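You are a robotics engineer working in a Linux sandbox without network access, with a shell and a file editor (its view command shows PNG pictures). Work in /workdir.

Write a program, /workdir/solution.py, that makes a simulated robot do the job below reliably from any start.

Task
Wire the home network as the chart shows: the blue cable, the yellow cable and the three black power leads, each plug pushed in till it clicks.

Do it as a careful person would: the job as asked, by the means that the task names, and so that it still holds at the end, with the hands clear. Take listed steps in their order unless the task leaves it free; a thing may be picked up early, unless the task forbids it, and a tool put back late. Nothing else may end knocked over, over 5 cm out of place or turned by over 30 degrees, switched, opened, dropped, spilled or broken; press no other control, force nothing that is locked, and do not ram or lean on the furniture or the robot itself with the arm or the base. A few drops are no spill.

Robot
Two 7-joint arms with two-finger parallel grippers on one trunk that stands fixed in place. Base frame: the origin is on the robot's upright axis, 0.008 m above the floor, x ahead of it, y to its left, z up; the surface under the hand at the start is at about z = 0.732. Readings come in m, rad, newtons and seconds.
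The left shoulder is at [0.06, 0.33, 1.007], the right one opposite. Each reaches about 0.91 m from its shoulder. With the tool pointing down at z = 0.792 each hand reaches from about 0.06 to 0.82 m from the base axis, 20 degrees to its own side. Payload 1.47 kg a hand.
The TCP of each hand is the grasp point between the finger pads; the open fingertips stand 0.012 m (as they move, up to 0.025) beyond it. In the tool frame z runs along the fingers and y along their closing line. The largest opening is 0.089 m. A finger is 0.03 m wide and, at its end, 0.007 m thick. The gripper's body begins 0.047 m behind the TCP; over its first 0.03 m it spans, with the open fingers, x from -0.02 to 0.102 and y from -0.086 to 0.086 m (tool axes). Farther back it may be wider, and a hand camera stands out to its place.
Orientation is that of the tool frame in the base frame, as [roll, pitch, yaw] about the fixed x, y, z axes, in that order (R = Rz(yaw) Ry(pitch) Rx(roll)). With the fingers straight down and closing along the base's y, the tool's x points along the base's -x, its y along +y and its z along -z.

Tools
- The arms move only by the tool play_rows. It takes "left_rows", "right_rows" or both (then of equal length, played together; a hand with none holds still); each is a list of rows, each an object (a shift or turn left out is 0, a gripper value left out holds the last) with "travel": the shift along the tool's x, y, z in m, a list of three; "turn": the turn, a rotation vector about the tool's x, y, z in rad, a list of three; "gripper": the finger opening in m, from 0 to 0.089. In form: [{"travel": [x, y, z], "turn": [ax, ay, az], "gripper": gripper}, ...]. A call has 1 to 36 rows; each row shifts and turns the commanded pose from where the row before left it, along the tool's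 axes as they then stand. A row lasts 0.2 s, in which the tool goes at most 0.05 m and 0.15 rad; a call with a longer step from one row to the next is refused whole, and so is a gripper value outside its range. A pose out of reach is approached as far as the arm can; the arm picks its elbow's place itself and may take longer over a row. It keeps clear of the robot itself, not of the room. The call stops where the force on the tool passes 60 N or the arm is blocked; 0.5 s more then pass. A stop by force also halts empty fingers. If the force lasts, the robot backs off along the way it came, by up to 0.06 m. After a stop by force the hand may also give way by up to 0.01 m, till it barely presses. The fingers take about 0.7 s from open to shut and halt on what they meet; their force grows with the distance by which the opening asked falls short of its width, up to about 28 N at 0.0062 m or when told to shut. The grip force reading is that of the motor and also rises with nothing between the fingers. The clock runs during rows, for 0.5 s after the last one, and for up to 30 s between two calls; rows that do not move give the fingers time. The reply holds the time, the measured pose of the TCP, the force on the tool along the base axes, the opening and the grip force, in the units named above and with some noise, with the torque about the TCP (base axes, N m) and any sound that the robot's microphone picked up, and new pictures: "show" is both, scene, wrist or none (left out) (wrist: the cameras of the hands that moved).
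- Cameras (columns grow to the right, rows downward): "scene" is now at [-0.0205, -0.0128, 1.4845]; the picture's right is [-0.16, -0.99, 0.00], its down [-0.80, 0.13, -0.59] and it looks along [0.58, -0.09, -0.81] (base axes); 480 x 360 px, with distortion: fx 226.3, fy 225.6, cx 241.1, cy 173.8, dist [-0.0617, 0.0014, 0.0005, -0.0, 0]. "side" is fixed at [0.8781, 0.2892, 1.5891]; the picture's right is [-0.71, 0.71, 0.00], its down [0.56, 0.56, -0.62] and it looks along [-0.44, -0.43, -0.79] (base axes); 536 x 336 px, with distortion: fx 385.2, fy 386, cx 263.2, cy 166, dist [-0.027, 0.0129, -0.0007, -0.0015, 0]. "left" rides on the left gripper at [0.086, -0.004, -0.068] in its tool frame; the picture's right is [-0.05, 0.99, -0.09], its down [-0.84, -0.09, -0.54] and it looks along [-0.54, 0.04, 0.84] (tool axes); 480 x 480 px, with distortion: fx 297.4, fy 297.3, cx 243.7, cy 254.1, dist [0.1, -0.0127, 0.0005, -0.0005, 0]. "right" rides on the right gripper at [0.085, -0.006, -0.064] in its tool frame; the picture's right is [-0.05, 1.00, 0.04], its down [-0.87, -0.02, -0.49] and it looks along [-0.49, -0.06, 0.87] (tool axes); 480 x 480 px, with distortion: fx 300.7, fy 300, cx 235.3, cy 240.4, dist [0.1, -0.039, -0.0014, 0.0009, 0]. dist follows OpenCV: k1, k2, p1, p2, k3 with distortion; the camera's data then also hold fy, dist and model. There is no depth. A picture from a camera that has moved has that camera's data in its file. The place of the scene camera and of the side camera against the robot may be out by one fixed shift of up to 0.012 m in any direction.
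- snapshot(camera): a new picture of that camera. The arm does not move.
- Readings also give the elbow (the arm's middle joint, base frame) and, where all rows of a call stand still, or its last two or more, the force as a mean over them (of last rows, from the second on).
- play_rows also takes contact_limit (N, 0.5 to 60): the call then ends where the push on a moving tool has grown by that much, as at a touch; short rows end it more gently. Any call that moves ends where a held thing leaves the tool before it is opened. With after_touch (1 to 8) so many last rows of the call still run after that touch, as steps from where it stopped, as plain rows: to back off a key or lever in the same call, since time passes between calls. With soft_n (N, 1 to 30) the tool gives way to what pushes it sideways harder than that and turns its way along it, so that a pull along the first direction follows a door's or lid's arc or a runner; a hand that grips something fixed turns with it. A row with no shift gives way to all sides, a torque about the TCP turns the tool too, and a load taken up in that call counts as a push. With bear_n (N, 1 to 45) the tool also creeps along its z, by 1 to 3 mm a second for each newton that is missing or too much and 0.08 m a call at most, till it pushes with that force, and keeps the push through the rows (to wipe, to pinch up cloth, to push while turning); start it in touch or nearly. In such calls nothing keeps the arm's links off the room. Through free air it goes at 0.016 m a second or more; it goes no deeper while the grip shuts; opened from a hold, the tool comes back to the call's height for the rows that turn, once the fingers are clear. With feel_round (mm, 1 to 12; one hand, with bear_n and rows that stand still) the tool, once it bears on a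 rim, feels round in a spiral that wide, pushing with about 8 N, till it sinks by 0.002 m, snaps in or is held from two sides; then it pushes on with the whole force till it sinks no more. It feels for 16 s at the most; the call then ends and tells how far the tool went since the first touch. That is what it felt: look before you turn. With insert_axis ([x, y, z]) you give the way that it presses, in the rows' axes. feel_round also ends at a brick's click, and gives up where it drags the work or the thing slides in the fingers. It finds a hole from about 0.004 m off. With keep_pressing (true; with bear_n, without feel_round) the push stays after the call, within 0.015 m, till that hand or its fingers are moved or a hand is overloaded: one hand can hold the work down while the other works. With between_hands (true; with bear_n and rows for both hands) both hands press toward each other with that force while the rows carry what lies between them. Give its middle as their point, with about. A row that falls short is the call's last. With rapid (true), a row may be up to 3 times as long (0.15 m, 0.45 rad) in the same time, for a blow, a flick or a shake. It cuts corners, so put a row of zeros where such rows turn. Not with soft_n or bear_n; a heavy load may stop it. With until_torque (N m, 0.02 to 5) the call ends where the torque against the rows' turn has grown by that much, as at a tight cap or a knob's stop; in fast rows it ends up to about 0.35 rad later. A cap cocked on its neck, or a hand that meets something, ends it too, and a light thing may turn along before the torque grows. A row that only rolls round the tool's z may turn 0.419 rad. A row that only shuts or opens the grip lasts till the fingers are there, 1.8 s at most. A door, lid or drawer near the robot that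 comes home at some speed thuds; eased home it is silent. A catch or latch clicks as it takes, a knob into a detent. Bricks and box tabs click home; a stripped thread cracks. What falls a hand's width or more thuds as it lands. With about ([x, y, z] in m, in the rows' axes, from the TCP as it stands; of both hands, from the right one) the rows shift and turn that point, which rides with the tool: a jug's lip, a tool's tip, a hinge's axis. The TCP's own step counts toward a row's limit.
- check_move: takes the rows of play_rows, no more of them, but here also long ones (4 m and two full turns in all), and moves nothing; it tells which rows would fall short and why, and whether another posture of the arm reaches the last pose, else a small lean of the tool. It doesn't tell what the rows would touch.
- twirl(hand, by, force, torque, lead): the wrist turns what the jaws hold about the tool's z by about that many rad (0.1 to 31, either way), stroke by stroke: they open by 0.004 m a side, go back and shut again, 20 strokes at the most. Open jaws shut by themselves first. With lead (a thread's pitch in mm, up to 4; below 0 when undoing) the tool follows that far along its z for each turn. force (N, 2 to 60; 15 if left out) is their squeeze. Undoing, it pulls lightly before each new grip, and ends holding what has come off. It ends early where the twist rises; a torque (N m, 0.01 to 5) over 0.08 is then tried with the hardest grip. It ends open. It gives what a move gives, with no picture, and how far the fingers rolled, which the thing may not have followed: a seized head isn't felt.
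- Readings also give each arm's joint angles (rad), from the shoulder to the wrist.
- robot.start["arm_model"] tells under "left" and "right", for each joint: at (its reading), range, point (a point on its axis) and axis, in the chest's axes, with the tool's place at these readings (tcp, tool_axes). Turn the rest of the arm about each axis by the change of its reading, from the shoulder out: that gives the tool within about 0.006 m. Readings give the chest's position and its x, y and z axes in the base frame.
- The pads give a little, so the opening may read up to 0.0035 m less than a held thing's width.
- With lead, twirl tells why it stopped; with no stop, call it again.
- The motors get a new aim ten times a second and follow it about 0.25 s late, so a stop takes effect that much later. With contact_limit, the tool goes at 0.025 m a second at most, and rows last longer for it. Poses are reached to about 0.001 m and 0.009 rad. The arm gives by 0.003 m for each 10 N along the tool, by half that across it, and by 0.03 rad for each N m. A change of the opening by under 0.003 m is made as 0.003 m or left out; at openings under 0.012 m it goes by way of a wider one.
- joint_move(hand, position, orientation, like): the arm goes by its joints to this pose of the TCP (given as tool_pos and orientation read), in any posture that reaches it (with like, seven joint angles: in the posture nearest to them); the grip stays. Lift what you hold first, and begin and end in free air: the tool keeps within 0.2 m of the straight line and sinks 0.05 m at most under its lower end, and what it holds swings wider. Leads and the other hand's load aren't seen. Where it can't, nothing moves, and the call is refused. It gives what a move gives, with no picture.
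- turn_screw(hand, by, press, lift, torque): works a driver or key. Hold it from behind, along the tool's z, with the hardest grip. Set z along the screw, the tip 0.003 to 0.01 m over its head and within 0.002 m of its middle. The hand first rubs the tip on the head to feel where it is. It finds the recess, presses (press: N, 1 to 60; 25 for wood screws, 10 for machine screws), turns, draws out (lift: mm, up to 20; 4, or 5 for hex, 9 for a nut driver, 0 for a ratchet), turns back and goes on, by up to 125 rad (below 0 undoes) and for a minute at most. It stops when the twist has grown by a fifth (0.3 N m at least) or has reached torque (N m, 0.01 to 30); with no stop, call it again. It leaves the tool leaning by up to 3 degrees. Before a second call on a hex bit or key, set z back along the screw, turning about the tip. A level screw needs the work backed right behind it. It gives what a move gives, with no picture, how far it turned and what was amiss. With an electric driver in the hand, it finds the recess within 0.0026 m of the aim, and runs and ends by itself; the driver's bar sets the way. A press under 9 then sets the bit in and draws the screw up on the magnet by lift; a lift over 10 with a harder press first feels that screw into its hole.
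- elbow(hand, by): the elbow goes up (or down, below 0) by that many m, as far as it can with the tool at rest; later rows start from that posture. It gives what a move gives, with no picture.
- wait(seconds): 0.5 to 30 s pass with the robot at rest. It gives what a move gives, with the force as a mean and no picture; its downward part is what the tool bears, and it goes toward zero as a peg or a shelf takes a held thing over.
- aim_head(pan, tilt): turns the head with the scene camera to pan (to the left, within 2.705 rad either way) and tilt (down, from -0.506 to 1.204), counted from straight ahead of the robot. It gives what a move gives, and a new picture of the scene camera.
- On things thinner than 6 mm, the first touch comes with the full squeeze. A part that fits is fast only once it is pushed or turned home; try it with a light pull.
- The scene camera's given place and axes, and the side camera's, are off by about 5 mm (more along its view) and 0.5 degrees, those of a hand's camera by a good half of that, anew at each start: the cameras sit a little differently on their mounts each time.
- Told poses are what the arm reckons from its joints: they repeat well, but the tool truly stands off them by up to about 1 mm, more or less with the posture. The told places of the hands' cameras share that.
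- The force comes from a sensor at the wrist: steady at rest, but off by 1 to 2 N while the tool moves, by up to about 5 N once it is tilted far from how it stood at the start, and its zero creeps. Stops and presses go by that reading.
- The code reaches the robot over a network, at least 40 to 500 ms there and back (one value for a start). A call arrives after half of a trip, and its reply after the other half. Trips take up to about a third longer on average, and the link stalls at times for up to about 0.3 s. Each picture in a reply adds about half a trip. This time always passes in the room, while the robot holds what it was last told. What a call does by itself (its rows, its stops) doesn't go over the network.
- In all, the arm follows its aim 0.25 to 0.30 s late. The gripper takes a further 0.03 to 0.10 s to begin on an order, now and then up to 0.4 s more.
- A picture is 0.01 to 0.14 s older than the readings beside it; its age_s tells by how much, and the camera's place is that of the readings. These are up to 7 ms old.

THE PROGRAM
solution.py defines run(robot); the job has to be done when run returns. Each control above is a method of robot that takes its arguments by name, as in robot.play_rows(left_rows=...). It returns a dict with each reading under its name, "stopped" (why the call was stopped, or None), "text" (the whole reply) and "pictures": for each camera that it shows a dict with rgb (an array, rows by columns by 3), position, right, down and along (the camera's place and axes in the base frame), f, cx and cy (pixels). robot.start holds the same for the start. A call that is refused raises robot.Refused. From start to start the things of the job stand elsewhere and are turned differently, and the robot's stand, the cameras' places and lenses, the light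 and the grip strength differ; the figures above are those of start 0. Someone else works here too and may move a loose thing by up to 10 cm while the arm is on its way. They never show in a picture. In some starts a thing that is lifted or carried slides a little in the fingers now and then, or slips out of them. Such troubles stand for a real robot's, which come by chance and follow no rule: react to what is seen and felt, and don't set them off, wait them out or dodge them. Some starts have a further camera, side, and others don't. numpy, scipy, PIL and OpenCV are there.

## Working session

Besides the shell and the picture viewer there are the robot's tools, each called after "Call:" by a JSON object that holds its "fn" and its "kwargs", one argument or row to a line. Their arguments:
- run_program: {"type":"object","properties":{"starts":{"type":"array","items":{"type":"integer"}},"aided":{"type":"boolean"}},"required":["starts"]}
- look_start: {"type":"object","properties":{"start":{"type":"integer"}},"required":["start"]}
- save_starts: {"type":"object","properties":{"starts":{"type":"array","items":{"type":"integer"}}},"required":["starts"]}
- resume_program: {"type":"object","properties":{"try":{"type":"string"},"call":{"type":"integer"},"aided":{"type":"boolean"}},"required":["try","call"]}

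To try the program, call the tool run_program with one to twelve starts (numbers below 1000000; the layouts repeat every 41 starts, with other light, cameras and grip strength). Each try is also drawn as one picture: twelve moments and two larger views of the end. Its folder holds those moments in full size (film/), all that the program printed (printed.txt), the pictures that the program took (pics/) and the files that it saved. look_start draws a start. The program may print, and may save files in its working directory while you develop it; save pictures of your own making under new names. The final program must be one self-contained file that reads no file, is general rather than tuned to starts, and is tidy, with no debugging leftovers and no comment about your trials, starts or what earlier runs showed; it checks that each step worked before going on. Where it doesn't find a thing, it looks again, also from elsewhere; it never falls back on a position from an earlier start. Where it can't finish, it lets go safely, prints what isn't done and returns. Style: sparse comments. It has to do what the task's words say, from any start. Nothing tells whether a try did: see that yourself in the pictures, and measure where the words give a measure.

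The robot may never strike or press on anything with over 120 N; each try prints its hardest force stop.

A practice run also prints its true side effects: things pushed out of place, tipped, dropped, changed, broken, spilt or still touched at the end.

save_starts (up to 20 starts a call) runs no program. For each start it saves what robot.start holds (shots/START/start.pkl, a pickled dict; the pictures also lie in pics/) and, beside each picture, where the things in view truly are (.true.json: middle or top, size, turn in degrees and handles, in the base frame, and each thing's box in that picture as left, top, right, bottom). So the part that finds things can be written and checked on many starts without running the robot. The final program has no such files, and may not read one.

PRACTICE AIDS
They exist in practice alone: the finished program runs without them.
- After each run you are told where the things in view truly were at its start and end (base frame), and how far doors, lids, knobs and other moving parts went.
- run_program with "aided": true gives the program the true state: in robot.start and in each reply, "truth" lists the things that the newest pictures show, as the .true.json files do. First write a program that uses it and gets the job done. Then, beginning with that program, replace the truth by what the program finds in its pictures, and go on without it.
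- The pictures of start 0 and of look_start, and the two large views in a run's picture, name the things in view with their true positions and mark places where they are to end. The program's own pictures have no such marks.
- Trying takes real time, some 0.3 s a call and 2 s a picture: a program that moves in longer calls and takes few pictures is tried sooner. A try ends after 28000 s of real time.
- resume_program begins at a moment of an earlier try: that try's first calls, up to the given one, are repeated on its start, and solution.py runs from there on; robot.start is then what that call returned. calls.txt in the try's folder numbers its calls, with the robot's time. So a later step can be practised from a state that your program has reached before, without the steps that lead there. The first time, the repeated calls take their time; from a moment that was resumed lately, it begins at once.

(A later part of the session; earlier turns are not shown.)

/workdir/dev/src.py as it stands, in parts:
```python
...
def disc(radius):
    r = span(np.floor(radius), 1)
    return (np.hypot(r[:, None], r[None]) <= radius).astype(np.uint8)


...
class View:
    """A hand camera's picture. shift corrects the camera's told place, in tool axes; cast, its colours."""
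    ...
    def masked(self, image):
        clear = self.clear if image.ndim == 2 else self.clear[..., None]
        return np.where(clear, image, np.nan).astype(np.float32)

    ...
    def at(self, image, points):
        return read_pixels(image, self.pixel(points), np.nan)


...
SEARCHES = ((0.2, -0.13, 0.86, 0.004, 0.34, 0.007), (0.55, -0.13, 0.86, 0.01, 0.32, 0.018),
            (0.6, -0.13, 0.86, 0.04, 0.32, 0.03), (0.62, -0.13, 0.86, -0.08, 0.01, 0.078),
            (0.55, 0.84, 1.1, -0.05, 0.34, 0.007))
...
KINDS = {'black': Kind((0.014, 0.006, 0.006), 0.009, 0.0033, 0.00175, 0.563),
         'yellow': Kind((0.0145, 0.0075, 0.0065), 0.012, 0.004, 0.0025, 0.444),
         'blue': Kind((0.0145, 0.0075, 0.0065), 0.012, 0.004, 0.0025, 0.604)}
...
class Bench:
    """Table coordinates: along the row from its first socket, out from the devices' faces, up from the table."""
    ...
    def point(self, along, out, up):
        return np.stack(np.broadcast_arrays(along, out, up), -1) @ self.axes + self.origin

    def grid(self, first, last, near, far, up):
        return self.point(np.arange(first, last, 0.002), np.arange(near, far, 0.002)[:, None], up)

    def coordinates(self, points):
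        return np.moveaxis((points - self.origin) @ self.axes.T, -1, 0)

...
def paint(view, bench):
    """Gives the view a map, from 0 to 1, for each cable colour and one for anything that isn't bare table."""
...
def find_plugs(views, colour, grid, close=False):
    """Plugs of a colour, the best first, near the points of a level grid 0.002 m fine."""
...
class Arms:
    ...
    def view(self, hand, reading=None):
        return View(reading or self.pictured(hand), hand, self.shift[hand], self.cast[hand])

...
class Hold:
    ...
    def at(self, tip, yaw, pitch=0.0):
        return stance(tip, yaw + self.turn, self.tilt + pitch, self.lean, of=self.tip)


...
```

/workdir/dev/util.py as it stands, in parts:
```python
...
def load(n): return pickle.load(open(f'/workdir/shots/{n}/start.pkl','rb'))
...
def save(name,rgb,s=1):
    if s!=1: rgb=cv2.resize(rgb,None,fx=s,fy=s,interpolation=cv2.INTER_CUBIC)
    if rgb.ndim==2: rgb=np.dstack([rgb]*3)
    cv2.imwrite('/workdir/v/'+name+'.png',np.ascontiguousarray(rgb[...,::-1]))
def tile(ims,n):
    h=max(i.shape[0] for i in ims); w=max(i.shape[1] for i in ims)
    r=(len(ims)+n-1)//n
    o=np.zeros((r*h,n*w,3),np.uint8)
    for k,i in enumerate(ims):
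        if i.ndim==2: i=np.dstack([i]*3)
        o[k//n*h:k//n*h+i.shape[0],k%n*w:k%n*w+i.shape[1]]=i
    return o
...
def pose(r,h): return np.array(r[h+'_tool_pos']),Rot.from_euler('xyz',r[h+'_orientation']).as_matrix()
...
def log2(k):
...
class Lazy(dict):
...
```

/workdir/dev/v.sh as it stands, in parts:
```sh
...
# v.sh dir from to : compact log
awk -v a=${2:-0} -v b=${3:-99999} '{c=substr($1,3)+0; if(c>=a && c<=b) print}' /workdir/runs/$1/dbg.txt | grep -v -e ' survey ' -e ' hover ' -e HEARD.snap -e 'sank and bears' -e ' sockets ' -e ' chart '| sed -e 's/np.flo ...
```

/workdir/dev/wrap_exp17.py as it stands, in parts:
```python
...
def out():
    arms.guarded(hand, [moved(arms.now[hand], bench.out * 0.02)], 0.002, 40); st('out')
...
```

View /workdir/v/a.png

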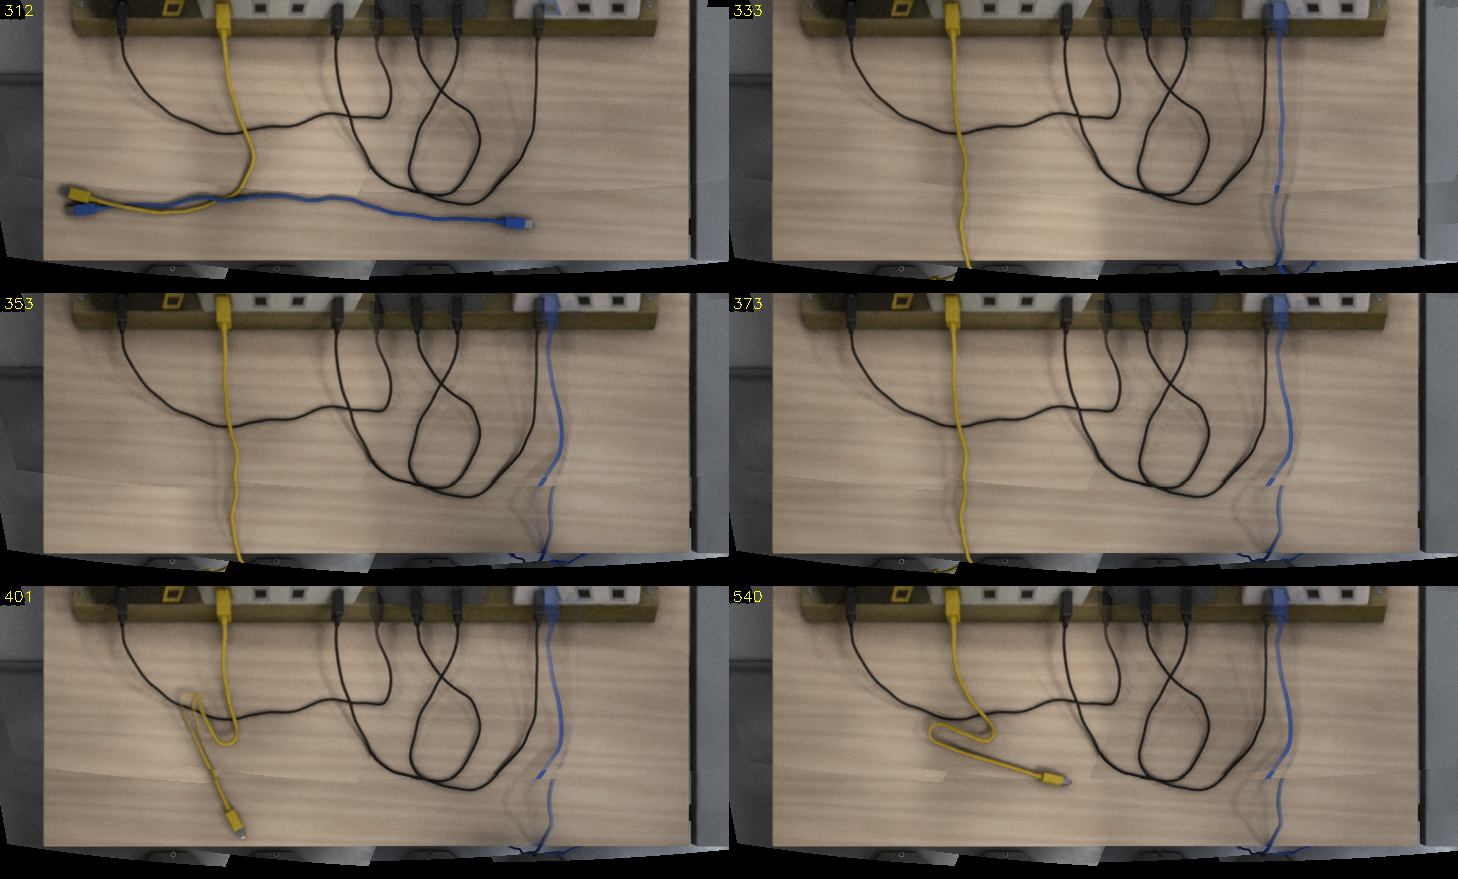

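```bash
cd /workdir/dev; cat p4_plugs.py; sed -n 268,284p p7_job.py
```

```text
# ---------------------------------------------------------------- the table and the cables

MIDDLE, LEFT_EDGE, FRONT_EDGE = 0.32, -0.11, 0.313      # in table coordinates
# Where plugs are sought, each with its least match: the table, on cords, in the air, on the devices, the next table.
SEARCHES = ((0.2, -0.13, 0.86, 0.004, 0.34, 0.007), (0.55, -0.13, 0.86, 0.01, 0.32, 0.018),
            (0.6, -0.13, 0.86, 0.04, 0.32, 0.03), (0.62, -0.13, 0.86, -0.08, 0.01, 0.078),
            (0.55, 0.84, 1.1, -0.05, 0.34, 0.007))


@dataclass(frozen=True)
class Kind:
    half: tuple     # half the length, width and height of a plug's body
    nose: float     # length of its metal end
    relief: float   # radius of its strain relief
    cord: float     # radius of the cord
    length: float   # from plug to plug when taut


KINDS = {'black': Kind((0.014, 0.006, 0.006), 0.009, 0.0033, 0.00175, 0.563),
         'yellow': Kind((0.0145, 0.0075, 0.0065), 0.012, 0.004, 0.0025, 0.444),
         'blue': Kind((0.0145, 0.0075, 0.0065), 0.012, 0.004, 0.0025, 0.604)}


@dataclass(eq=False)
class Plug:
    colour: str
    pose: np.ndarray = None     # middle of the body, then yaw, pitch and roll
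    match: float = 0.0          # 0 while it isn't seen
    end: str = None             # which end of its cable it was at first
    home: float = None          # where along the row it was first seen
    socket: int = None
    seated: bool = False
    tries: int = 0              # to plug it in
    shifts: int = 0             # tries to get it out of the way
    rolls: int = 0              # quarter turns about its axis that it needs, either way

    @property
    def kind(self):
        return KINDS[self.colour]

    @property
    def place(self):
        return self.pose[:3]

    @property
    def axis(self):
        return plug_axes(self.pose)[:, 0]

    @property
    def tip(self):
        return self.place + self.axis * (self.kind.half[0] + self.kind.nose)


def plug_axes(poses):
    return Rotation.from_euler('ZYX', poses[..., 3:] * [1, -1, 1]).as_matrix()


class Bench:
    """Table coordinates: along the row from its first socket, out from the devices' faces, up from the table."""

    def __init__(self, row, table):
        self.row, self.yaw, self.table = row, row[3], table
        self.origin = np.r_[row[:2], table]
        self.along, self.out = heading(self.yaw - np.pi / 2), -heading(self.yaw)
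        self.axes = np.array([self.along, self.out, UP])

    def point(self, along, out, up):
        return np.stack(np.broadcast_arrays(along, out, up), -1) @ self.axes + self.origin

    def grid(self, first, last, near, far, up):
        return self.point(np.arange(first, last, 0.002), np.arange(near, far, 0.002)[:, None], up)

    def coordinates(self, points):
        return np.moveaxis((points - self.origin) @ self.axes.T, -1, 0)

    def margin(self, points):
        """How far points are inside the table's free edges."""
        along, out, _ = self.coordinates(points)
        return np.minimum(along - LEFT_EDGE, FRONT_EDGE - out)


def ramp(value, low, high):
    return np.clip((value - low) / (high - low), 0, 1)


def paint(view, bench):
    """Gives the view a map, from 0 to 1, for each cable colour and one for anything that isn't bare table."""
    red, green, blue = np.moveaxis(blur(view.rgb, 0.8) + 3, 2, 0)
    pale, warm = 2 * blue / (red + green), (red - blue) / (red + blue + 6)
    top = bench.point(*lattice(np.arange(-0.08, 0.78, 0.01), np.arange(0.02, 0.29, 0.01), [0]).T)
    usual = view.at(view.masked(np.dstack([pale, warm, red])), top)
    usual = usual[np.isfinite(usual[:, 0])]
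    usual_pale, usual_warm, usual_red = np.median(usual, 0) if len(usual) else (0.75, 0.15, 140)
    width = int(np.clip(0.016 * view.focal[0] / (view.eye[2] - bench.table), 8, 60))
    ground = cv2.medianBlur(np.minimum(red, 255).astype(np.uint8), 9)[1::3, 1::3]
    ground = cv2.resize(cv2.morphologyEx(ground, cv2.MORPH_CLOSE, disc(0.65 * width)), red.shape[::-1])
    ground = np.minimum(blur(ground.astype(np.float32), width / 4), 1.2 * usual_red)
    tint = cv2.medianBlur((128 + 127 * warm).astype(np.uint8), 4 * width + 1) / 127 - 128 / 127
    grey = ramp(tint - warm, 0, 0.1)
    maps = {'yellow': ramp(pale / usual_pale, 0.9, 0.45), 'blue': ramp(warm, -0.06, -0.28)}
    maps['black'] = (ramp(red / ground - 0.2 * grey, 0.54, 0.28) * ramp(warm, -0.22, -0.1)
                     * ramp(warm, usual_warm + 0.17, usual_warm + 0.03))
    maps['any'] = np.max([*maps.values(), ramp(red / ground, 0.6, 0.4), ramp(grey, 0.6, 1)], 0)
    view.maps = {name: view.masked(image) for name, image in maps.items()}
    return view


def seen(views, name, points):
    return np.array([view.at(view.maps[name], points) for view in views])


def known_mean(values, axis=0):
    return np.nansum(values, axis) / np.maximum(np.isfinite(values).sum(axis), 1)


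def occupied(views, points):
    """Low where at least one view sees the bare table through the point."""
    return np.nan_to_num(np.fmin.reduce(seen(views, 'any', points), 0), nan=0.5)


def outline_match(views, colour, poses, margin):
    """How well the outlines of a plug's body at these poses fit the views, up to about 1."""
    half, rounding = np.array(KINDS[colour].half), 0.0015
    centre, axes = poses[:, :3], np.moveaxis(plug_axes(poses), 2, 0)
    steps, fills = [], []
    for view in views:
        points, normals = [], []
        for i, stops in enumerate((np.linspace(-0.85, 0.85, 7), (-0.7, -0.55, 0.55, 0.7), (0,))):
            normal = unit(np.cross(axes[i], centre - view.eye))
            rim = rounding * normal + sum(np.sign((normal * axes[j]).sum(1, keepdims=True))
                                          * (half[j] - rounding) * axes[j] for j in range(3) if j != i)
            points += [centre + stop * half[i] * axes[i] + side * rim for stop in stops for side in (1, -1)]
            normals += [normal, -normal] * len(stops)
        points, normals = np.array(points), np.array(normals) * margin
        inside, outside = view.at(view.maps[colour], np.array([points - normals, points + normals]))
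        steps.append(inside - outside)
        fills.append(view.at(view.maps[colour], centre + span(0.01, 0.005)[:, None, None] * axes[0]))
    steps = known_mean(np.array(steps))
    sides, ends = steps[:14].mean(0), steps[14:].mean(0)
    return (sides + ends + 2 * np.minimum(sides, 1.5 * ends)) / 4 * known_mean(np.array(fills)).mean(0)


def tail_match(views, colour, pose):
    """How much the views show a strain relief and a cord behind a body at this pose."""
    kind, (ahead, left, _) = KINDS[colour], plug_axes(pose).T
    rear = pose[:3] - ahead * kind.half[0]
    back, side = lattice(np.arange(0.004, 0.0091, 0.001), span(kind.relief * 0.7, kind.relief * 0.35)).T
    relief = known_mean(seen(views, colour, rear - back[:, None] * ahead + side[:, None] * left)).mean()
    fan = unit(span(0.6, 0.1)[:, None] * left - ahead)
    cord = rear - 0.009 * ahead + fan[:, None] * np.arange(0.003, 0.016, 0.002)[:, None]
    return relief + known_mean(seen(views, colour, cord)).mean(1).max() / 2


def fit_plug(views, colour, place, heights, close):
    """The plug that best fits the views near place. Only close views tell its pitch and roll."""
    def score(margin):
        return lambda p: outline_match(views, colour, p, margin) - 0.05 * np.abs(p[:, 4:]).sum(1)
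    poses = np.r_[place, 0, 0, 0] + lattice(
        span(0.006, 0.003), span(0.006, 0.003), heights, np.arange(12) * np.pi / 12, [0], [0])
    ends = known_mean(seen(views, colour, placed(lattice([-0.022, -0.019, 0.019, 0.022], [0], [0]), poses)))
    pose = poses[(score(0.003)(poses) * (0.3 + ends.reshape(-1, 2, 2).mean(2).max(1))).argmax()]
    pose, match = climb(score(0.002), pose, [0.002, 0.002, 0.002 * close, 0.13, 0, 0], 2)
    if close:
        pose, match = climb(score(0.0015), pose, [0.001, 0.001, 0.002, 0.05, 0.15, 0.25], 1)
        pose, _ = climb(score(0.0007), pose, [0.0005, 0.0005, 0.001, 0.025, 0.06, 0.12], 3)
    turned = np.r_[pose[:3], wrap(pose[3] + np.pi), -pose[4:]]
    tails = [tail_match(views, colour, p) for p in (pose, turned)]
    beyond = placed(lattice(np.arange(0.03, 0.05, 0.003), span(0.004, 0.002), [0]), np.array([pose, turned]))
    stripe = known_mean(seen(views, colour, beyond)).mean(1).max()
    match *= (0.6 + 0.4 * ramp(max(tails), 0.4, 1.0)) * (1 - 0.6 * ramp(stripe, 0.75, 0.9) * (match < 0.5))
    return Plug(colour, (pose, turned)[int(np.argmax(tails))], match)


def find_plugs(views, colour, grid, close=False):
    """Plugs of a colour, the best first, near the points of a level grid 0.002 m fine."""
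    shown, plugs = known_mean(seen(views, colour, grid)).astype(np.float32), []
    while len(plugs) < 40:
        blobs = blur(shown, 1.8)
        if blobs.max() < 0.5:
            break
        place = grid.reshape(-1, 3)[blobs.argmax()]
        showing = [view for view in views if np.isfinite(view.at(view.maps[colour], place))] or views
        plugs.append(fit_plug(showing, colour, place, [-0.004, 0, 0.004, 0.008] if close else [0], close))
        ahead, aside, _ = np.moveaxis(np.abs((grid - plugs[-1].place) @ plug_axes(plugs[-1].pose * [1, 1, 1, 1, 0, 0])), 2, 0)
        shown[(ahead < 0.018) & (aside < 0.007) | (np.linalg.norm(grid - place, axis=2) < 0.003)] = 0
    return distinct(plugs)


def distinct(plugs):
    plugs = sorted(plugs, key=lambda p: -p.match)
    return [p for i, p in enumerate(plugs)
            if p.match > 0.2 and all(np.linalg.norm((p.place - q.place)[:2]) > 0.0105 for q in plugs[:i])]


def settle(views, bench, plug):
    """Refits a plug that lies about flat on the table as lying exactly so."""
    rest, pitch = bench.table + plug.kind.half[2], abs(plug.pose[4])
    if plug.place[2] - rest + 0.008 * pitch < 0.002:
        plug.pose, _ = climb(lambda poses: outline_match(views, plug.colour, poses, 0.0008),
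                             np.r_[plug.pose[:2], rest, plug.pose[3], 0, 0], [0.0006, 0.0006, 0, 0.02, 0, 0], 3)
    else:
        plug.pose[2] = max(plug.pose[2], rest + 0.01 * pitch)


def in_socket(views, bench, colour, mouth):
    """How clearly a plug stands out of the socket, up to 1."""
    near = sorted(views, key=lambda view: np.linalg.norm(view.eye - mouth))[:4]
    body = mouth + np.arange(0.016, 0.033, 0.002)[:, None] * bench.out
    left, middle, right = known_mean(seen(near, colour, body + span(0.016, 0.016)[:, None, None] * bench.along)).mean(1)
    return middle - min(left, right)


def follow(plugs, found, bench, within=1.0):
    """Gives each known plug the pose of the found one that most likely is it. Returns pairs that may be mixed up."""
    def doubt(plug, other):
        if plug.pose is None:
            return 0.36 + 0.3 * ramp(SIDE[plug.end] * (bench.coordinates(other.place)[0] - MIDDLE), -0.05, 0.1)
        distance = np.linalg.norm(plug.place - other.place)
        change = distance + 0.02 * abs(wrap(plug.pose[3] - other.pose[3]))
        return 0.12 + 0.06 * np.log1p(change / 0.003) + (distance > within)
    costs = np.array([[doubt(plug, other) - other.match for other in found] + [0] * len(plugs) for plug in plugs])
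    chosen = linear_sum_assignment(costs)[1]
    for plug, j in zip(plugs, chosen):
        plug.pose, plug.match = (found[j].pose, found[j].match) if j < len(found) else (plug.pose, 0.0)
    own = costs[:, chosen]
    return [(plugs[i], plugs[j]) for i, j in itertools.combinations(range(len(plugs)), 2)
            if plugs[i].end == plugs[j].end and own[i, j] + own[j, i] - own[i, i] - own[j, j] < 0.06]


class Leads:
    """What is known of which plugs share a cord: the orders of the right ends that may match the left ends."""

    def __init__(self, plugs):
        self.left, right = ([plug for plug in plugs if plug.end == end] for end in HANDS)
        self.orders = [order for order in itertools.permutations(right)
                       if all(a.colour == b.colour for a, b in zip(self.left, order))]

    def pairs(self):
        return list(zip(self.left, self.orders[0]))

    def partners(self, plug):
        return list({pair[pair[0] is plug]: 0 for order in self.orders for pair in zip(self.left, order) if plug in pair})

    def mix(self, a, b):
        for order in list(self.orders):
            i, j = map((self.left if a.end == 'left' else order).index, (a, b))
            swapped = tuple(order[{i: j, j: i}.get(k, k)] for k in range(len(order)))
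            if swapped not in self.orders:
                self.orders.append(swapped)

    def keep(self, possible):
        """Keeps the orders whose pairs are all possible. If there is none, loose plugs must have been mixed up."""
        for _ in range(3):
            kept = [order for order in self.orders if all(map(possible, self.left, order))]
            if kept:
                self.orders = kept
                return
            for a, b in itertools.combinations(self.left + list(self.orders[0]), 2):
                if (a.colour, a.end) == (b.colour, b.end) and not a.seated and not b.seated:
                    self.mix(a, b)

    def check_lengths(self):
        self.keep(lambda a, b: min(a.match, b.match) < 0.5 or np.linalg.norm(a.place - b.place) < a.kind.length + 0.012)

    def join(self, plug, other):
        self.keep(lambda *pair: (plug in pair) == (other in pair))


def trace_cord(views, bench, plug, length):
    """Points along a plug's cord, as rows of x, y, z and the cord's heading."""
    point, yaw = plug.place - plug.axis * (plug.kind.half[0] + 0.009), plug.pose[3] + np.pi
    turns, steps, path, gap = span(0.77, 0.07), np.arange(0.004, 0.021, 0.002), [], 0
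    while len(path) * 0.008 < length and gap < 4:
        point[2] = max(bench.table + plug.kind.cord, point[2] - 0.001)
        probes = point + heading(yaw + turns)[:, None] * steps[:, None]
        shown = np.average(known_mean(seen(views, plug.colour, probes)), 1, 0.028 - steps)
        best = (shown - 0.3 * turns ** 2).argmax()
        gap = gap + 1 if shown[best] < 0.25 else 0
        yaw += turns[best]
        point = point + 0.008 * heading(yaw)
        path.append(np.r_[point, yaw])
    return np.array(path[:len(path) - gap]).reshape(-1, 4)


def fit_cord(views, bench, colour, spot, swing=0.3):
    """The piece of cord near a spot (x, y, z, heading), which may hang above the table; and its match."""
    side, up, turn = lattice(span(0.007, 0.0005), np.arange(0.002, 0.025, 0.002), span(swing, 0.1)).T
    poses = np.c_[spot[:2] + side[:, None] * heading(spot[3] + np.pi / 2)[:2], bench.table + up, spot[3] + turn]
    shown = known_mean(seen(views, colour, placed(lattice(span(0.014, 0.002), span(0.001, 0.001), [0]), poses))).mean(1)
    best = (shown - 15 * np.abs(side) - 3 * up).argmax()
    return poses[best], shown[best]
            dbg('UNREACHABLE', best.stance)
            wrists = in_room(np.array([[0, 0, -0.15]]), np.array([one.stance for one in [best] + grasps]))[:, 0]
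            grasps = list(itertools.compress(grasps, np.linalg.norm(wrists[1:] - wrists[0], axis=1) > 0.025))
        return None

    def misses(self, plug):
        return count_near(self.visits, plug.place, 0.012)

    def fetch(self, plug, to_use):
        """Takes a plug in hand; where it can't be got at, shifts it instead. Tells whether it is held."""
        unsure, misses = len(self.leads.partners(plug)) > 1, self.misses(plug)
        hand = self.hand_for(plug) if to_use and not (unsure or misses or plug.rolls) else self.nearest_hand(plug.place)
        dbg('FETCH' if to_use else 'SHIFT', hand, tell(self, plug), 'socket', plug.socket, 'tries', plug.tries, 'unsure' * unsure)
        views = self.inspect(hand, plug)
        if not views:
            return False
        self.park(OTHER[hand])
```

```bash
cd /workdir/dev; cat util.py | head -60; ls; ls ../shots | head -80 | tr '\n' ' '; ls ../shots/0 ../shots/0/pics
```

```text
import pickle, json, numpy as np, cv2, glob, os
def load(n): return pickle.load(open(f'/workdir/shots/{n}/start.pkl','rb'))
def truth(n):
    out={}
    for f in glob.glob(f'/workdir/shots/{n}/pics/*.true.json'):
        for t in json.load(open(f))['things']:
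            out[(t['name'],tuple(t['centre']))]=t
    return list(out.values())
def save(name,rgb,s=1):
    if s!=1: rgb=cv2.resize(rgb,None,fx=s,fy=s,interpolation=cv2.INTER_CUBIC)
    if rgb.ndim==2: rgb=np.dstack([rgb]*3)
    cv2.imwrite('/workdir/v/'+name+'.png',np.ascontiguousarray(rgb[...,::-1]))
def tile(ims,n):
    h=max(i.shape[0] for i in ims); w=max(i.shape[1] for i in ims)
    r=(len(ims)+n-1)//n
    o=np.zeros((r*h,n*w,3),np.uint8)
    for k,i in enumerate(ims):
        if i.ndim==2: i=np.dstack([i]*3)
        o[k//n*h:k//n*h+i.shape[0],k%n*w:k%n*w+i.shape[1]]=i
    return o
def lab(im,t):
    im=np.ascontiguousarray(im.copy()); cv2.putText(im,str(t),(3,15),0,.5,(255,255,0),1); return im
def rundir(k): return sorted(glob.glob('/workdir/runs/%03d_*'%k))[0]
def log(k): return pickle.load(open(rundir(k)+'/log.pkl','rb'))
def pics(k): return [(t,c,p) for t,n,r in log(k) for c,p in (r.get('pictures') or {}).items()]
class Cam:
    def __init__(s,p):
        s.rgb=p['rgb']; s.o=np.array(p['position'],float)
        R=np.array([p['right'],p['down'],p['along']],float); u,_,vt=np.linalg.svd(R); s.R=u@vt
        s.K=np.array([[p['f'],0,p['cx']],[0,p.get('fy',p['f']),p['cy']],[0,0,1.]]); s.d=np.array(p.get('dist',[0]*5),float)
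    def px(s,P):
        c=(np.asarray(P,float)-s.o)@s.R.T
        z=np.maximum(c[...,2],1e-3); x=c[...,0]/z; y=c[...,1]/z; r=np.minimum(x*x+y*y,2.2)
        k1,k2,p1,p2,k3=s.d; g=1+r*(k1+r*(k2+r*k3))
        u=x*g+2*p1*x*y+p2*(r+2*x*x); v=y*g+p1*(r+2*y*y)+2*p2*x*y
        return np.stack([s.K[0,0]*u+s.K[0,2],s.K[1,1]*v+s.K[1,2]],-1)
    def ray(s,uv):
        n=cv2.undistortPoints(np.array(uv,float).reshape(-1,1,2),s.K,s.d).reshape(-1,2)
        d=np.c_[n,np.ones(len(n))]@s.R; d/=np.linalg.norm(d,axis=1)[:,None]
        return d.reshape(np.shape(uv)[:-1]+(3,))
    def sample(s,P,img=None):
        m=s.px(P).astype(np.float32)
        return cv2.remap(s.rgb if img is None else img,m[...,0],m[...,1],cv2.INTER_CUBIC)
def tri(obs):
    A=np.zeros((3,3)); b=np.zeros(3)
    for c,uv in obs:
        d=c.ray(uv); M=np.eye(3)-np.outer(d,d); A+=M; b+=M@c.o
    P=np.linalg.solve(A,b)
    return P,[np.round(c.px(P)-uv,1) for c,uv in obs]
def grid(o,u,v,us,vs): return np.asarray(o)+np.asarray(us)[None,:,None]*np.asarray(u)+np.asarray(vs)[:,None,None]*np.asarray(v)
from scipy.spatial.transform import Rotation as Rot
def pose(r,h): return np.array(r[h+'_tool_pos']),Rot.from_euler('xyz',r[h+'_orientation']).as_matrix()
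STARTS=[n for n in range(41) if n!=8]
def log2(k):
    d=rundir(k) if isinstance(k,int) else k
    f=open(d+'/log.pks','rb');out=[]
    while 1:
        try: e=pickle.load(f)
        except Exception: return out
        for c,p in e[2]['pictures'].items(): e[2]['pictures'][c]=Lazy(p)
base.py
bench.py
build.sh
crop.py
e1.py
ed.py
lint.py
mk.sh
old_arms.py
old_job1.txt
old_p4.py
old_src.py
p.sh
p1_cam.py
p2_row.py
p3_chart.py
p4_plugs.py
p5_arms.py
p6_plan.py
p7_job.py
pic.py
rows.pkl
s.sh
src.py
sv.py
t0.py
t_chart.py
t_dev.py
t_fing.py
t_grasp.py
t_plug.py
t_row.py
t_row2.py
util.py
v.sh
w.sh
wrap.py
wrap_exp17.py
wrap_exp18.py
x.sh
x1.py
x10.py
x11.py
x12.py
x13.py
x14.py
x15.py
x16.py
x17.py
x18.py
x2.py
x20.py
x21.py
x22.py
x23.py
x24.py
x25.py
x3.py
x4.py
x5.py
x6.py
x7.py
x8.py
x9.py
z.py
0 1 10 100 101 102 103 104 105 106 107 108 109 11 110 111 112 113 114 115 116 117 118 119 12 120 121 122 123 124 125 126 127 128 129 13 130 132 133 134 135 136 137 138 139 14 140 15 16 17 18 19 2 20 21 22 23 24 25 26 27 28 29 3 30 31 32 33 34 35 36 37 38 39 4 40 41 42 43 5 ../shots/0:
pics
start.pkl

../shots/0/pics:
000_left.json
000_left.png
000_left.true.json
000_right.json
000_right.png
000_right.true.json
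000_scene.json
000_scene.png
000_scene.true.json
000_side.json
000_side.png
000_side.true.json
```

```bash
cd /workdir/dev; cat > x26.py <<'E'
import sys; from util import *; from src import *
def first_log(d,n=30):
    f=open(d+'/log.pks','rb'); out=[]
    for i in range(n):
        try: e=pickle.load(f)
        except Exception: break
        for c,p in e[2]['pictures'].items(): e[2]['pictures'][c]=Lazy(p)
        out.append(e)
    return out
best={}
for d in sorted(glob.glob('/workdir/runs/0[12]*_start*')):
    if os.path.exists(d+'/state.pks'): best[int(d.split('start')[1].split('_')[0])%41]=d
ims=[]
for k in sorted(best):
    d=best[k]; S=pickle.load(open(d+'/state.pks','rb')); L=first_log(d); b=Bench(S[1],S[2]); shift=S[5]
    idx=[i for i in range(len(L)) if 'survey' in L[i][0] and L[i][2]['pictures']][:4]
    if not idx: continue
    views=[View(L[i][2],h,shift[h]) for i in idx for h in L[i][2]['pictures']]
    px=0.0014
    g=b.point(np.arange(-0.13,0.81,px)[None],np.arange(-0.02,0.32,px)[:,None],0.004); tot=0; W=0
    for v in views:
        im=v.at(v.masked(v.rgb),g); w=np.isfinite(im[...,0])/np.linalg.norm(g-v.eye,axis=2)**40
        tot=tot+np.nan_to_num(im)*w[...,None]; W=W+w
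    im=np.clip(tot/np.maximum(W,1e-9)[...,None],0,255).astype(np.uint8)
    ims.append(lab(cv2.resize(im,None,fx=.55,fy=.55,interpolation=cv2.INTER_AREA),k))
print(sorted(best)); save('a',tile(ims,4))
E
python3 x26.py
```

```text
[0, 1, 2, 3, 4, 5, 6, 7, 9, 10, 11, 12, 13, 14, 15, 16, 17, 18, 19, 20, 21, 22, 23, 24, 25, 26, 27, 28, 29, 30, 31, 32, 33, 34, 35, 36, 37, 38, 39, 40]
```

View /workdir/v/a.png

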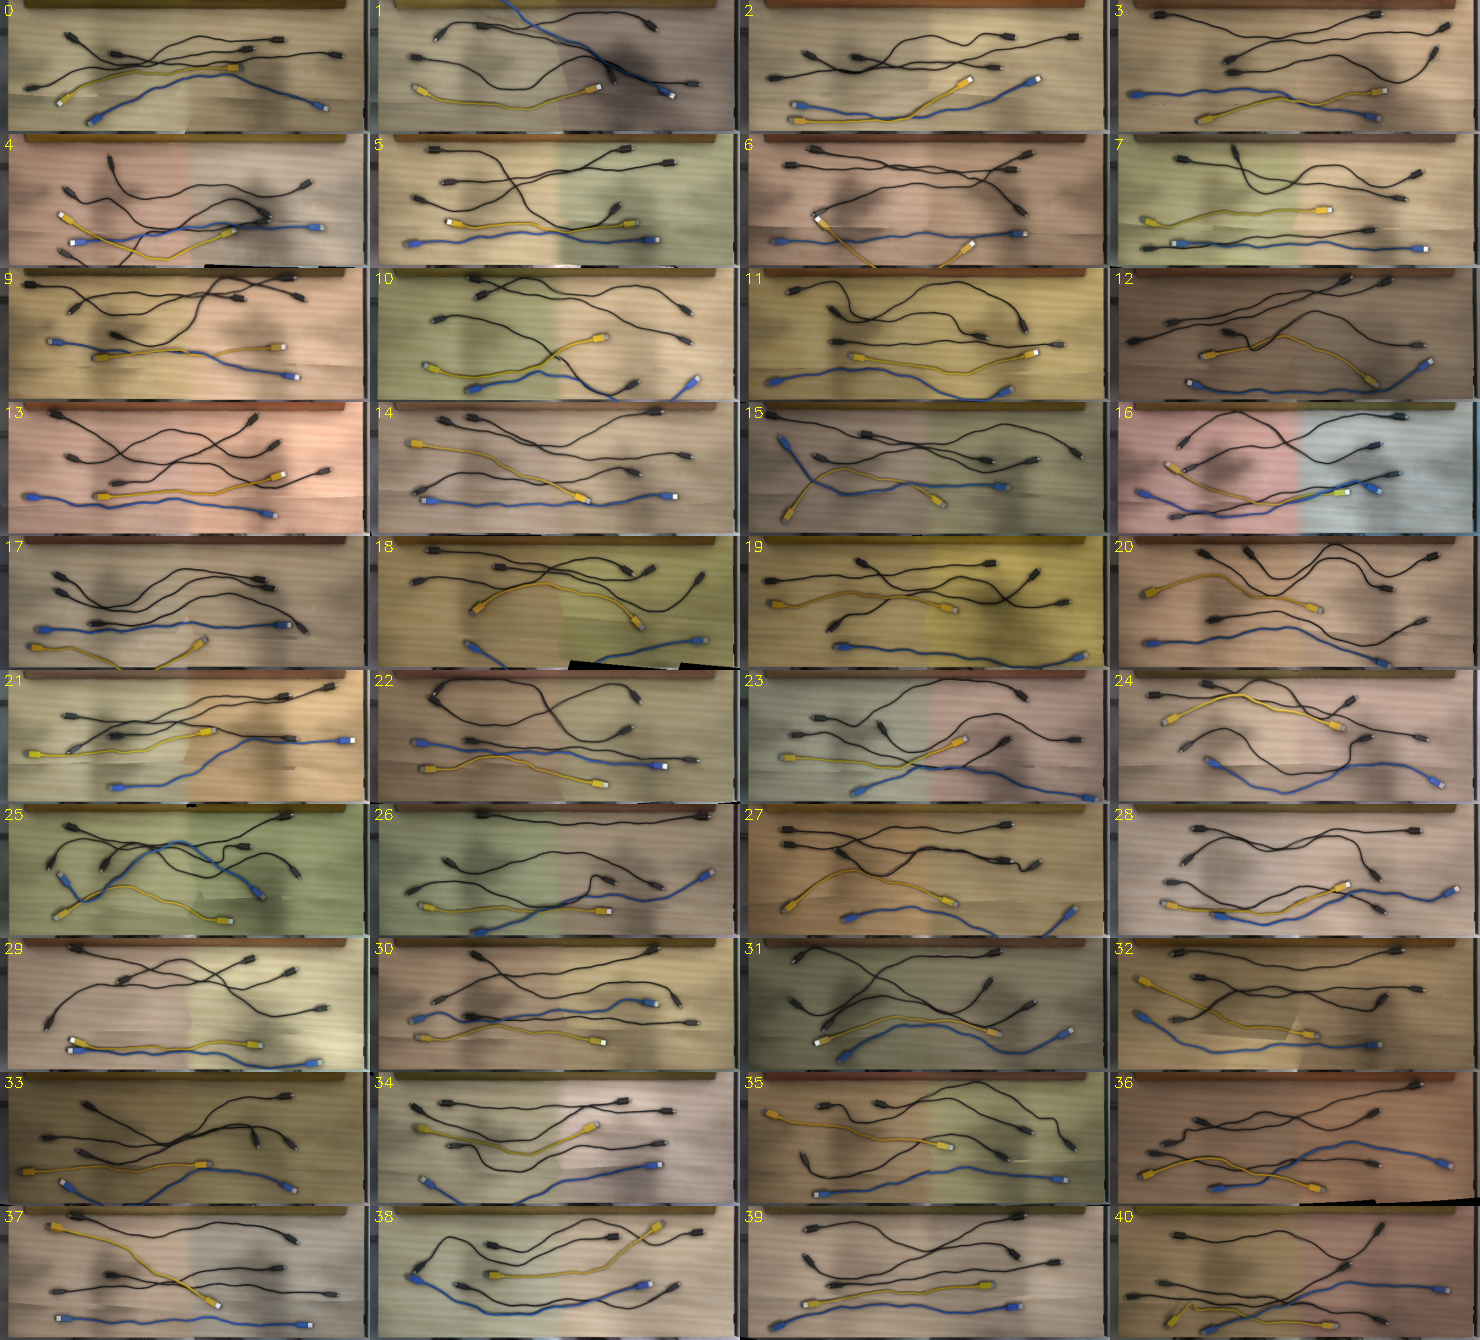

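```bash
cd /workdir/dev; sed -n 60,200p util.py; cat base.py | head -50; cat > x27.py <<'E'
import sys; from util import *; from src import *
import src
def state(d,c):
    f=open(d+'/state.pks','rb'); S=None
    while 1:
        try: s=pickle.load(f)
        except Exception: break
        if s[0]<=c or S is None: S=s
    return S
def survey_views(d,L,c):
    S=state(d,c); b=Bench(S[1],S[2])
    idx=[i for i in range(c+1) if 'survey' in L[i][0] and L[i][2]['pictures']]
    k=len(idx)-1
    while k and idx[k]-idx[k-1]<4 and idx[-1]-idx[k-1]<8: k-=1
    return b,[paint(View(L[i][2],h,S[5][h],S[6][h]),b) for i in idx[k:] for h in L[i][2]['pictures']]
if __name__=='__main__':
    d='/workdir/runs/021_start121'; L=log2(d); b,V=survey_views(d,L,92)
    for p in find_plugs(V,'yellow',b.grid(*SEARCHES[0][1:])): print(b.coordinates(p.place),p.pose[3]-b.yaw,p.match)
    g=b.point(np.arange(0.08,0.2,0.0004)[None],np.arange(0.195,0.255,0.0004)[:,None],0.007)
    save('a',tile([np.nan_to_num(v.at(v.rgb.astype(np.float32),g)).clip(0,255).astype(np.uint8) for v in V[::2]]+[(np.nan_to_num(v.at(v.maps['yellow'],g))*255).astype(np.uint8) for v in V[::2]],5))
E
python3 x27.py
```

```text
        for c,p in e[2]['pictures'].items(): e[2]['pictures'][c]=Lazy(p)
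        if out:
            for k_,v in out[-1][2].items():
                if k_.startswith(('left_','right_')): e[2].setdefault(k_,v)
        out.append(e)
class Lazy(dict):
    def __getitem__(s,k):
        v=dict.__getitem__(s,k)
        return cv2.imdecode(v,1)[...,::-1 if s.get('jpg') else 1] if k=='rgb' else v
def states(d):
    f=open(d+'/state.pks','rb'); S=[]
    while 1:
        try: S.append(pickle.load(f))
        except Exception: return S
D10=[1,3,5,6,19,24,32,40]
def data10(n):
    from src import View
    d='/workdir/runs/010_start%d'%n; L=log2(d); row,S,tz,shift,T=pickle.load(open(d+'/meta.pkl','rb'))
    T.sort(key=lambda t:-t['centre'][1]); V=lambda i,h:View(L[i][2],h,shift[h])
    survey=[V(i,h) for h in ('left','right') for i in (8,7)]
    close=[[V(9+3*(k%5)+j,'left' if k<5 else 'right') for j in range(3)] for k in range(10)]
    return row,tz,T,V(6,'left'),survey,close,L
def surveys(d):
    """(state, bench, views) for each step of a run"""
    from src import View,Bench,paint
    L=log2(d)
    for st in states(d):
        idx=[i for i in range(st[0]+1) if 'survey' in L[i][0] and L[i][2]['pictures']]
        k=len(idx)-1
        while k and idx[k]-idx[k-1]<4 and idx[-1]-idx[k-1]<8: k-=1
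        b=Bench(st[1],st[2])
        yield st,b,(lambda st=st,b=b,ii=idx[k:]:[paint(View(L[i][2],h,st[5][h]),b) for i in ii for h in L[i][2]['pictures']])
import numpy as np, cv2, pickle, time, os
from scipy.spatial.transform import Rotation as Rot
DOWN=np.diag([-1.,1,-1])
def Rz(a): return Rot.from_rotvec([0,0,a]).as_matrix()
def Ry(a): return Rot.from_rotvec([0,a,0]).as_matrix()
def Rx(a): return Rot.from_rotvec([a,0,0]).as_matrix()
def tool(yaw,tilt=0): return Rz(yaw)@Ry(-tilt)@DOWN
class B:
    def __init__(s,robot):
        s.r=robot; s.last=robot.start; s.log=[]; s.t0=time.time()
    def pose(s,h):
        return np.array(s.last[h+'_tool_pos']),Rot.from_euler('xyz',s.last[h+'_orientation']).as_matrix()
    def rows(s,h,way,step=.04,ang=.12,grip=None):
        p,R=s.pose(h); out=[]
        for q,S in way:
            q=np.array(q,float)
            rv=Rot.from_matrix(R.T@S).as_rotvec()
            n=max(1,int(np.ceil(max(np.linalg.norm(q-p)/step,np.linalg.norm(rv)/ang))))
            d=(q-p)/n
            for i in range(n):
                out.append({'travel':(R.T@d).tolist(),'turn':(rv/n).tolist()})
                R=R@Rot.from_rotvec(rv/n).as_matrix()
            p=q
        if grip is not None: out[0]['gripper']=grip
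        return out
    def call(s,name,tag='',**k):
        t=time.time()
        r=getattr(s.r,name)(**k)
        if 'left_tool_pos' in r or 'right_tool_pos' in r: s.last={**s.last,**r}
        s.log.append((tag,name,dict(r)))
        return r
    def go(s,h,way,tag='',step=.04,ang=.12,grip=None,still=0,**k):
        rows=s.rows(h,way,step,ang,grip)+[{}]*still
        while len(rows)>36:
            s.call('play_rows',**{h+'_rows':rows[:36]}); rows=rows[36:]
        r=s.call('play_rows',tag,**{h+'_rows':rows},**k)
        s.rep(h,tag,r,way[-1])
        return r
    def rep(s,h,tag,r,w=None):
        p,R=s.pose(h)
        e='' if w is None else 'err %s %.3f'%(np.round((p-w[0])*1000,1),Rot.from_matrix(R.T@w[1]).magnitude())
        ex={k:v for k,v in r.items() if not k.startswith(('left','right','chest','head')) and k not in('text','pictures','t','truth','stopped')}
        print('[%.0f] %s t=%.1f'%(time.time()-s.t0,tag,r['t']),p,e,'F',r[h+'_contact_force'],'w',r[h+'_grip_width'],r[h+'_grasp_force'],r['stopped'] or '',ex or '')
    def dump(s): pickle.dump(s.log,open('log.pkl','wb'))
[0.57403128 0.18913467 0.007     ] -1.407530164827179 0.8809140192610877
[0.13509889 0.22710227 0.007     ] 1.7340624887626137 0.2039850194982843
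```

View /workdir/v/a.png

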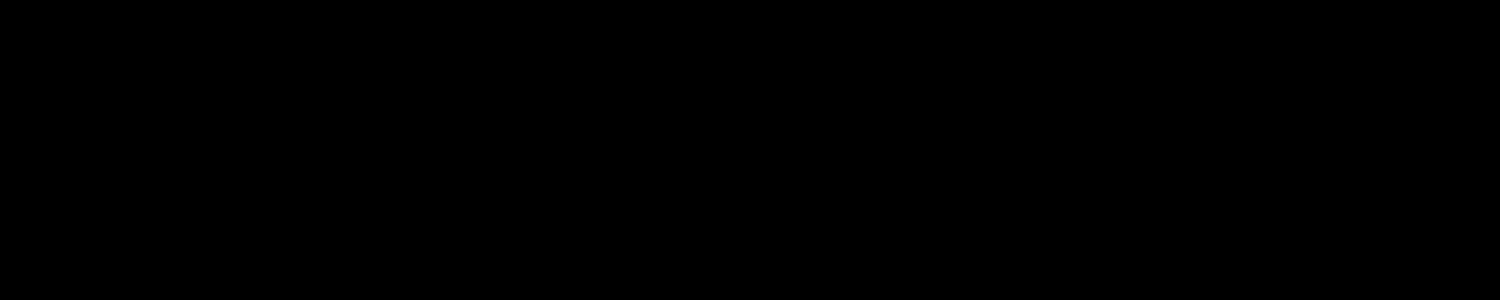

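```bash
cd /workdir/dev; sed -i 's/V\[::2\]/V[1::2]/g; s/\],5))$/],4))/' x27.py; python3 x27.py
```

```text
[0.57403128 0.18913467 0.007     ] -1.407530164827179 0.8809140192610877
[0.13509889 0.22710227 0.007     ] 1.7340624887626137 0.2039850194982843
```

View /workdir/v/a.png

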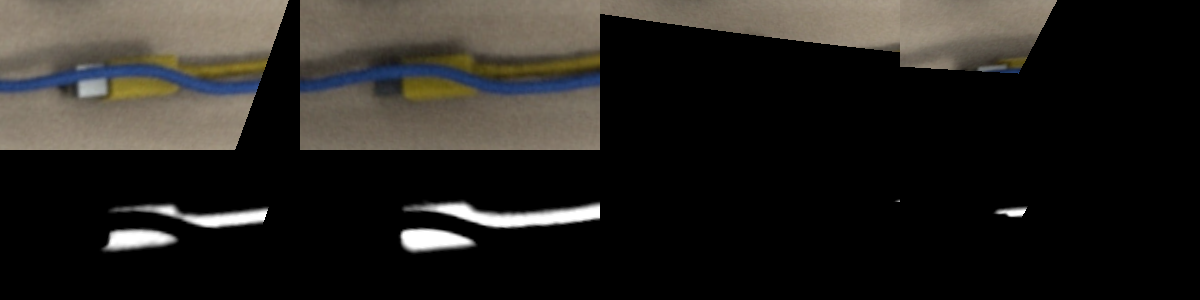

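```bash
cd /workdir/dev; sed -n 1,110p p1_cam.py
```

```text
"""Wires the home network as its chart shows."""
import itertools
from dataclasses import dataclass

import cv2
import numpy as np
from scipy import ndimage
from scipy.optimize import least_squares, linear_sum_assignment
from scipy.spatial.transform import Rotation

HANDS = ('left', 'right')
SIDE = {'left': 1, 'right': -1}
OTHER = {'left': 'right', 'right': 'left'}
UP = np.array([0.0, 0.0, 1.0])
FINGERS_DOWN = np.diag([-1.0, 1.0, -1.0])
OPEN = 0.089


class Stuck(Exception):
    """The job can't go on."""


# ---------------------------------------------------------------- geometry

def unit(v):
    return v / (np.linalg.norm(v, axis=-1, keepdims=True) + 1e-12)


def wrap(a):
    return (a + np.pi) % (2 * np.pi) - np.pi


def heading(yaw):
    return np.stack([np.cos(yaw), np.sin(yaw), np.zeros_like(yaw)], -1)


def tool_axes(yaw, tilt=0.0, lean=0.0):
    """Fingers down, pointing by tilt toward the heading yaw and by lean to its left; the camera is behind them."""
    return Rotation.from_euler('ZXY', np.stack(np.broadcast_arrays(yaw, lean, -tilt), -1)).as_matrix() @ FINGERS_DOWN


def stance(point, yaw, tilt=0.0, lean=0.0, of=(0, 0, 0)):
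    """The hand's x, y, z, yaw, tilt, lean that put the tool frame's point `of` at `point`."""
    place = point - (tool_axes(yaw, tilt, lean) @ np.array(of, float)[..., None])[..., 0]
    return np.stack(np.broadcast_arrays(*place.T, yaw, tilt, lean), -1)


def tool_pose(reading, hand):
    return (np.array(reading[hand + '_tool_pos'], float),
            Rotation.from_euler('xyz', reading[hand + '_orientation']).as_matrix())


def tip_reach(opening):
    return np.interp(opening, [0, 0.015, 0.026, 0.045, 0.07, OPEN], [0.0243, 0.0248, 0.0245, 0.0233, 0.0185, 0.012])


def span(reach, step):
    n = int(round(reach / step))
    return np.arange(-n, n + 1) * step


def lattice(*axes):
    return np.stack(np.meshgrid(*axes, indexing='ij'), -1).reshape(-1, len(axes))


def climb(score, start, steps, rounds):
    """Maximises score, which rates many parameter rows at once, on ever finer grids."""
    best, steps = np.array(start, float), np.array(steps, float)
    moves = lattice(*[[0, -1, 1] if s else [0] for s in steps])
    value = -np.inf
    for _ in range(rounds):
        for _ in range(6):
            values = score(best + moves * steps)
            k = int(values.argmax())
            best, value = best + moves[k] * steps, float(values[k])
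            if k == 0:
                break
        steps = steps / 2
    return best, value


def placed(points, poses):
    """Points under poses given as rows of x, y, z, yaw."""
    c, s = np.cos(poses[:, 3:4]), np.sin(poses[:, 3:4])
    x, y, z = np.moveaxis(points, -1, 0)
    return np.stack([poses[:, :1] + c * x - s * y, poses[:, 1:2] + s * x + c * y, poses[:, 2:3] + z], -1)


def count_near(places, points, reach):
    return sum(np.linalg.norm(points - place, axis=-1) < reach for place in places)


def disc(radius):
    r = span(np.floor(radius), 1)
    return (np.hypot(r[:, None], r[None]) <= radius).astype(np.uint8)


def blur(image, sigma):
    return cv2.GaussianBlur(image, (0, 0), sigma)


# ---------------------------------------------------------------- cameras

def read_pixels(image, uv, outside=0.0):
    uv = np.asarray(uv, np.float32)
    flat = uv.reshape(-1, 2)
    rows = np.pad(flat, ((0, -len(flat) % 1024), (0, 0))).reshape(-1, 1024, 2)
    got = cv2.remap(image, rows, None, cv2.INTER_LINEAR, borderValue=(outside,) * 4)
    return got.reshape((-1,) + image.shape[2:])[:len(flat)].reshape(uv.shape[:-1] + image.shape[2:])
```

```bash
cd /workdir/dev; cat > x28.py <<'E'
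import sys,time; from x27 import *
def mend(view,b):
    width = int(np.clip(0.016 * view.focal[0] / (view.eye[2] - b.table), 8, 60))
    maps={k:np.nan_to_num(v) for k,v in view.maps.items()}
    for c in KINDS:
        over=cv2.dilate(np.max([maps[o] for o in KINDS if o!=c],0),disc(0.1*width+1))
        view.maps[c]=view.masked(np.maximum(maps[c],np.minimum(over,cv2.morphologyEx(maps[c],cv2.MORPH_CLOSE,disc(0.35*width)))))
for run,c in (('021_start121',92),('021_start120',218),('021_start120',28),('021_start112',28)):
    d='/workdir/runs/'+run; L=log2(d); b,V=survey_views(d,L,c)
    for m in (0,1):
        if m:
            t=time.time()
            for v in V: mend(v,b)
        print(run,c,m,[[round(p.match,2) for p in find_plugs(V,col,b.grid(*SEARCHES[0][1:]))[:9]] for col in KINDS])
E
python3 x28.py | sed 's/np.float64//g; s/[()]//g'
```

```text
021_start121 92 0 [[0.87, 0.85, 0.81, 0.81, 0.74, 0.71, 0.33, 0.29, 0.22], [0.88, 0.2], [0.96, 0.89]]
021_start121 92 1 [[0.87, 0.85, 0.81, 0.81, 0.74, 0.71, 0.33, 0.29, 0.24], [0.88, 0.47], [0.96, 0.9]]
021_start120 218 0 [[0.82, 0.76, 0.27, 0.25, 0.24, 0.2], [0.72, 0.27], [0.98, 0.86, 0.27]]
021_start120 218 1 [[0.81, 0.76, 0.32, 0.27, 0.25, 0.24, 0.23, 0.21, 0.21], [0.77, 0.32], [0.98, 0.88, 0.27]]
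021_start120 28 0 [[0.87, 0.85, 0.84, 0.79, 0.76, 0.76, 0.28, 0.25, 0.23], [0.85, 0.8], [0.96, 0.79, 0.3]]
021_start120 28 1 [[0.87, 0.85, 0.84, 0.79, 0.76, 0.76, 0.35, 0.28, 0.25], [0.85, 0.8], [0.95, 0.8, 0.31]]
021_start112 28 0 [[0.91, 0.87, 0.82, 0.82, 0.79, 0.73, 0.36, 0.31, 0.26], [0.72, 0.59], [0.92, 0.76]]
021_start112 28 1 [[0.91, 0.87, 0.82, 0.79, 0.79, 0.6, 0.36, 0.31, 0.31], [0.72, 0.59], [0.92, 0.77]]
```

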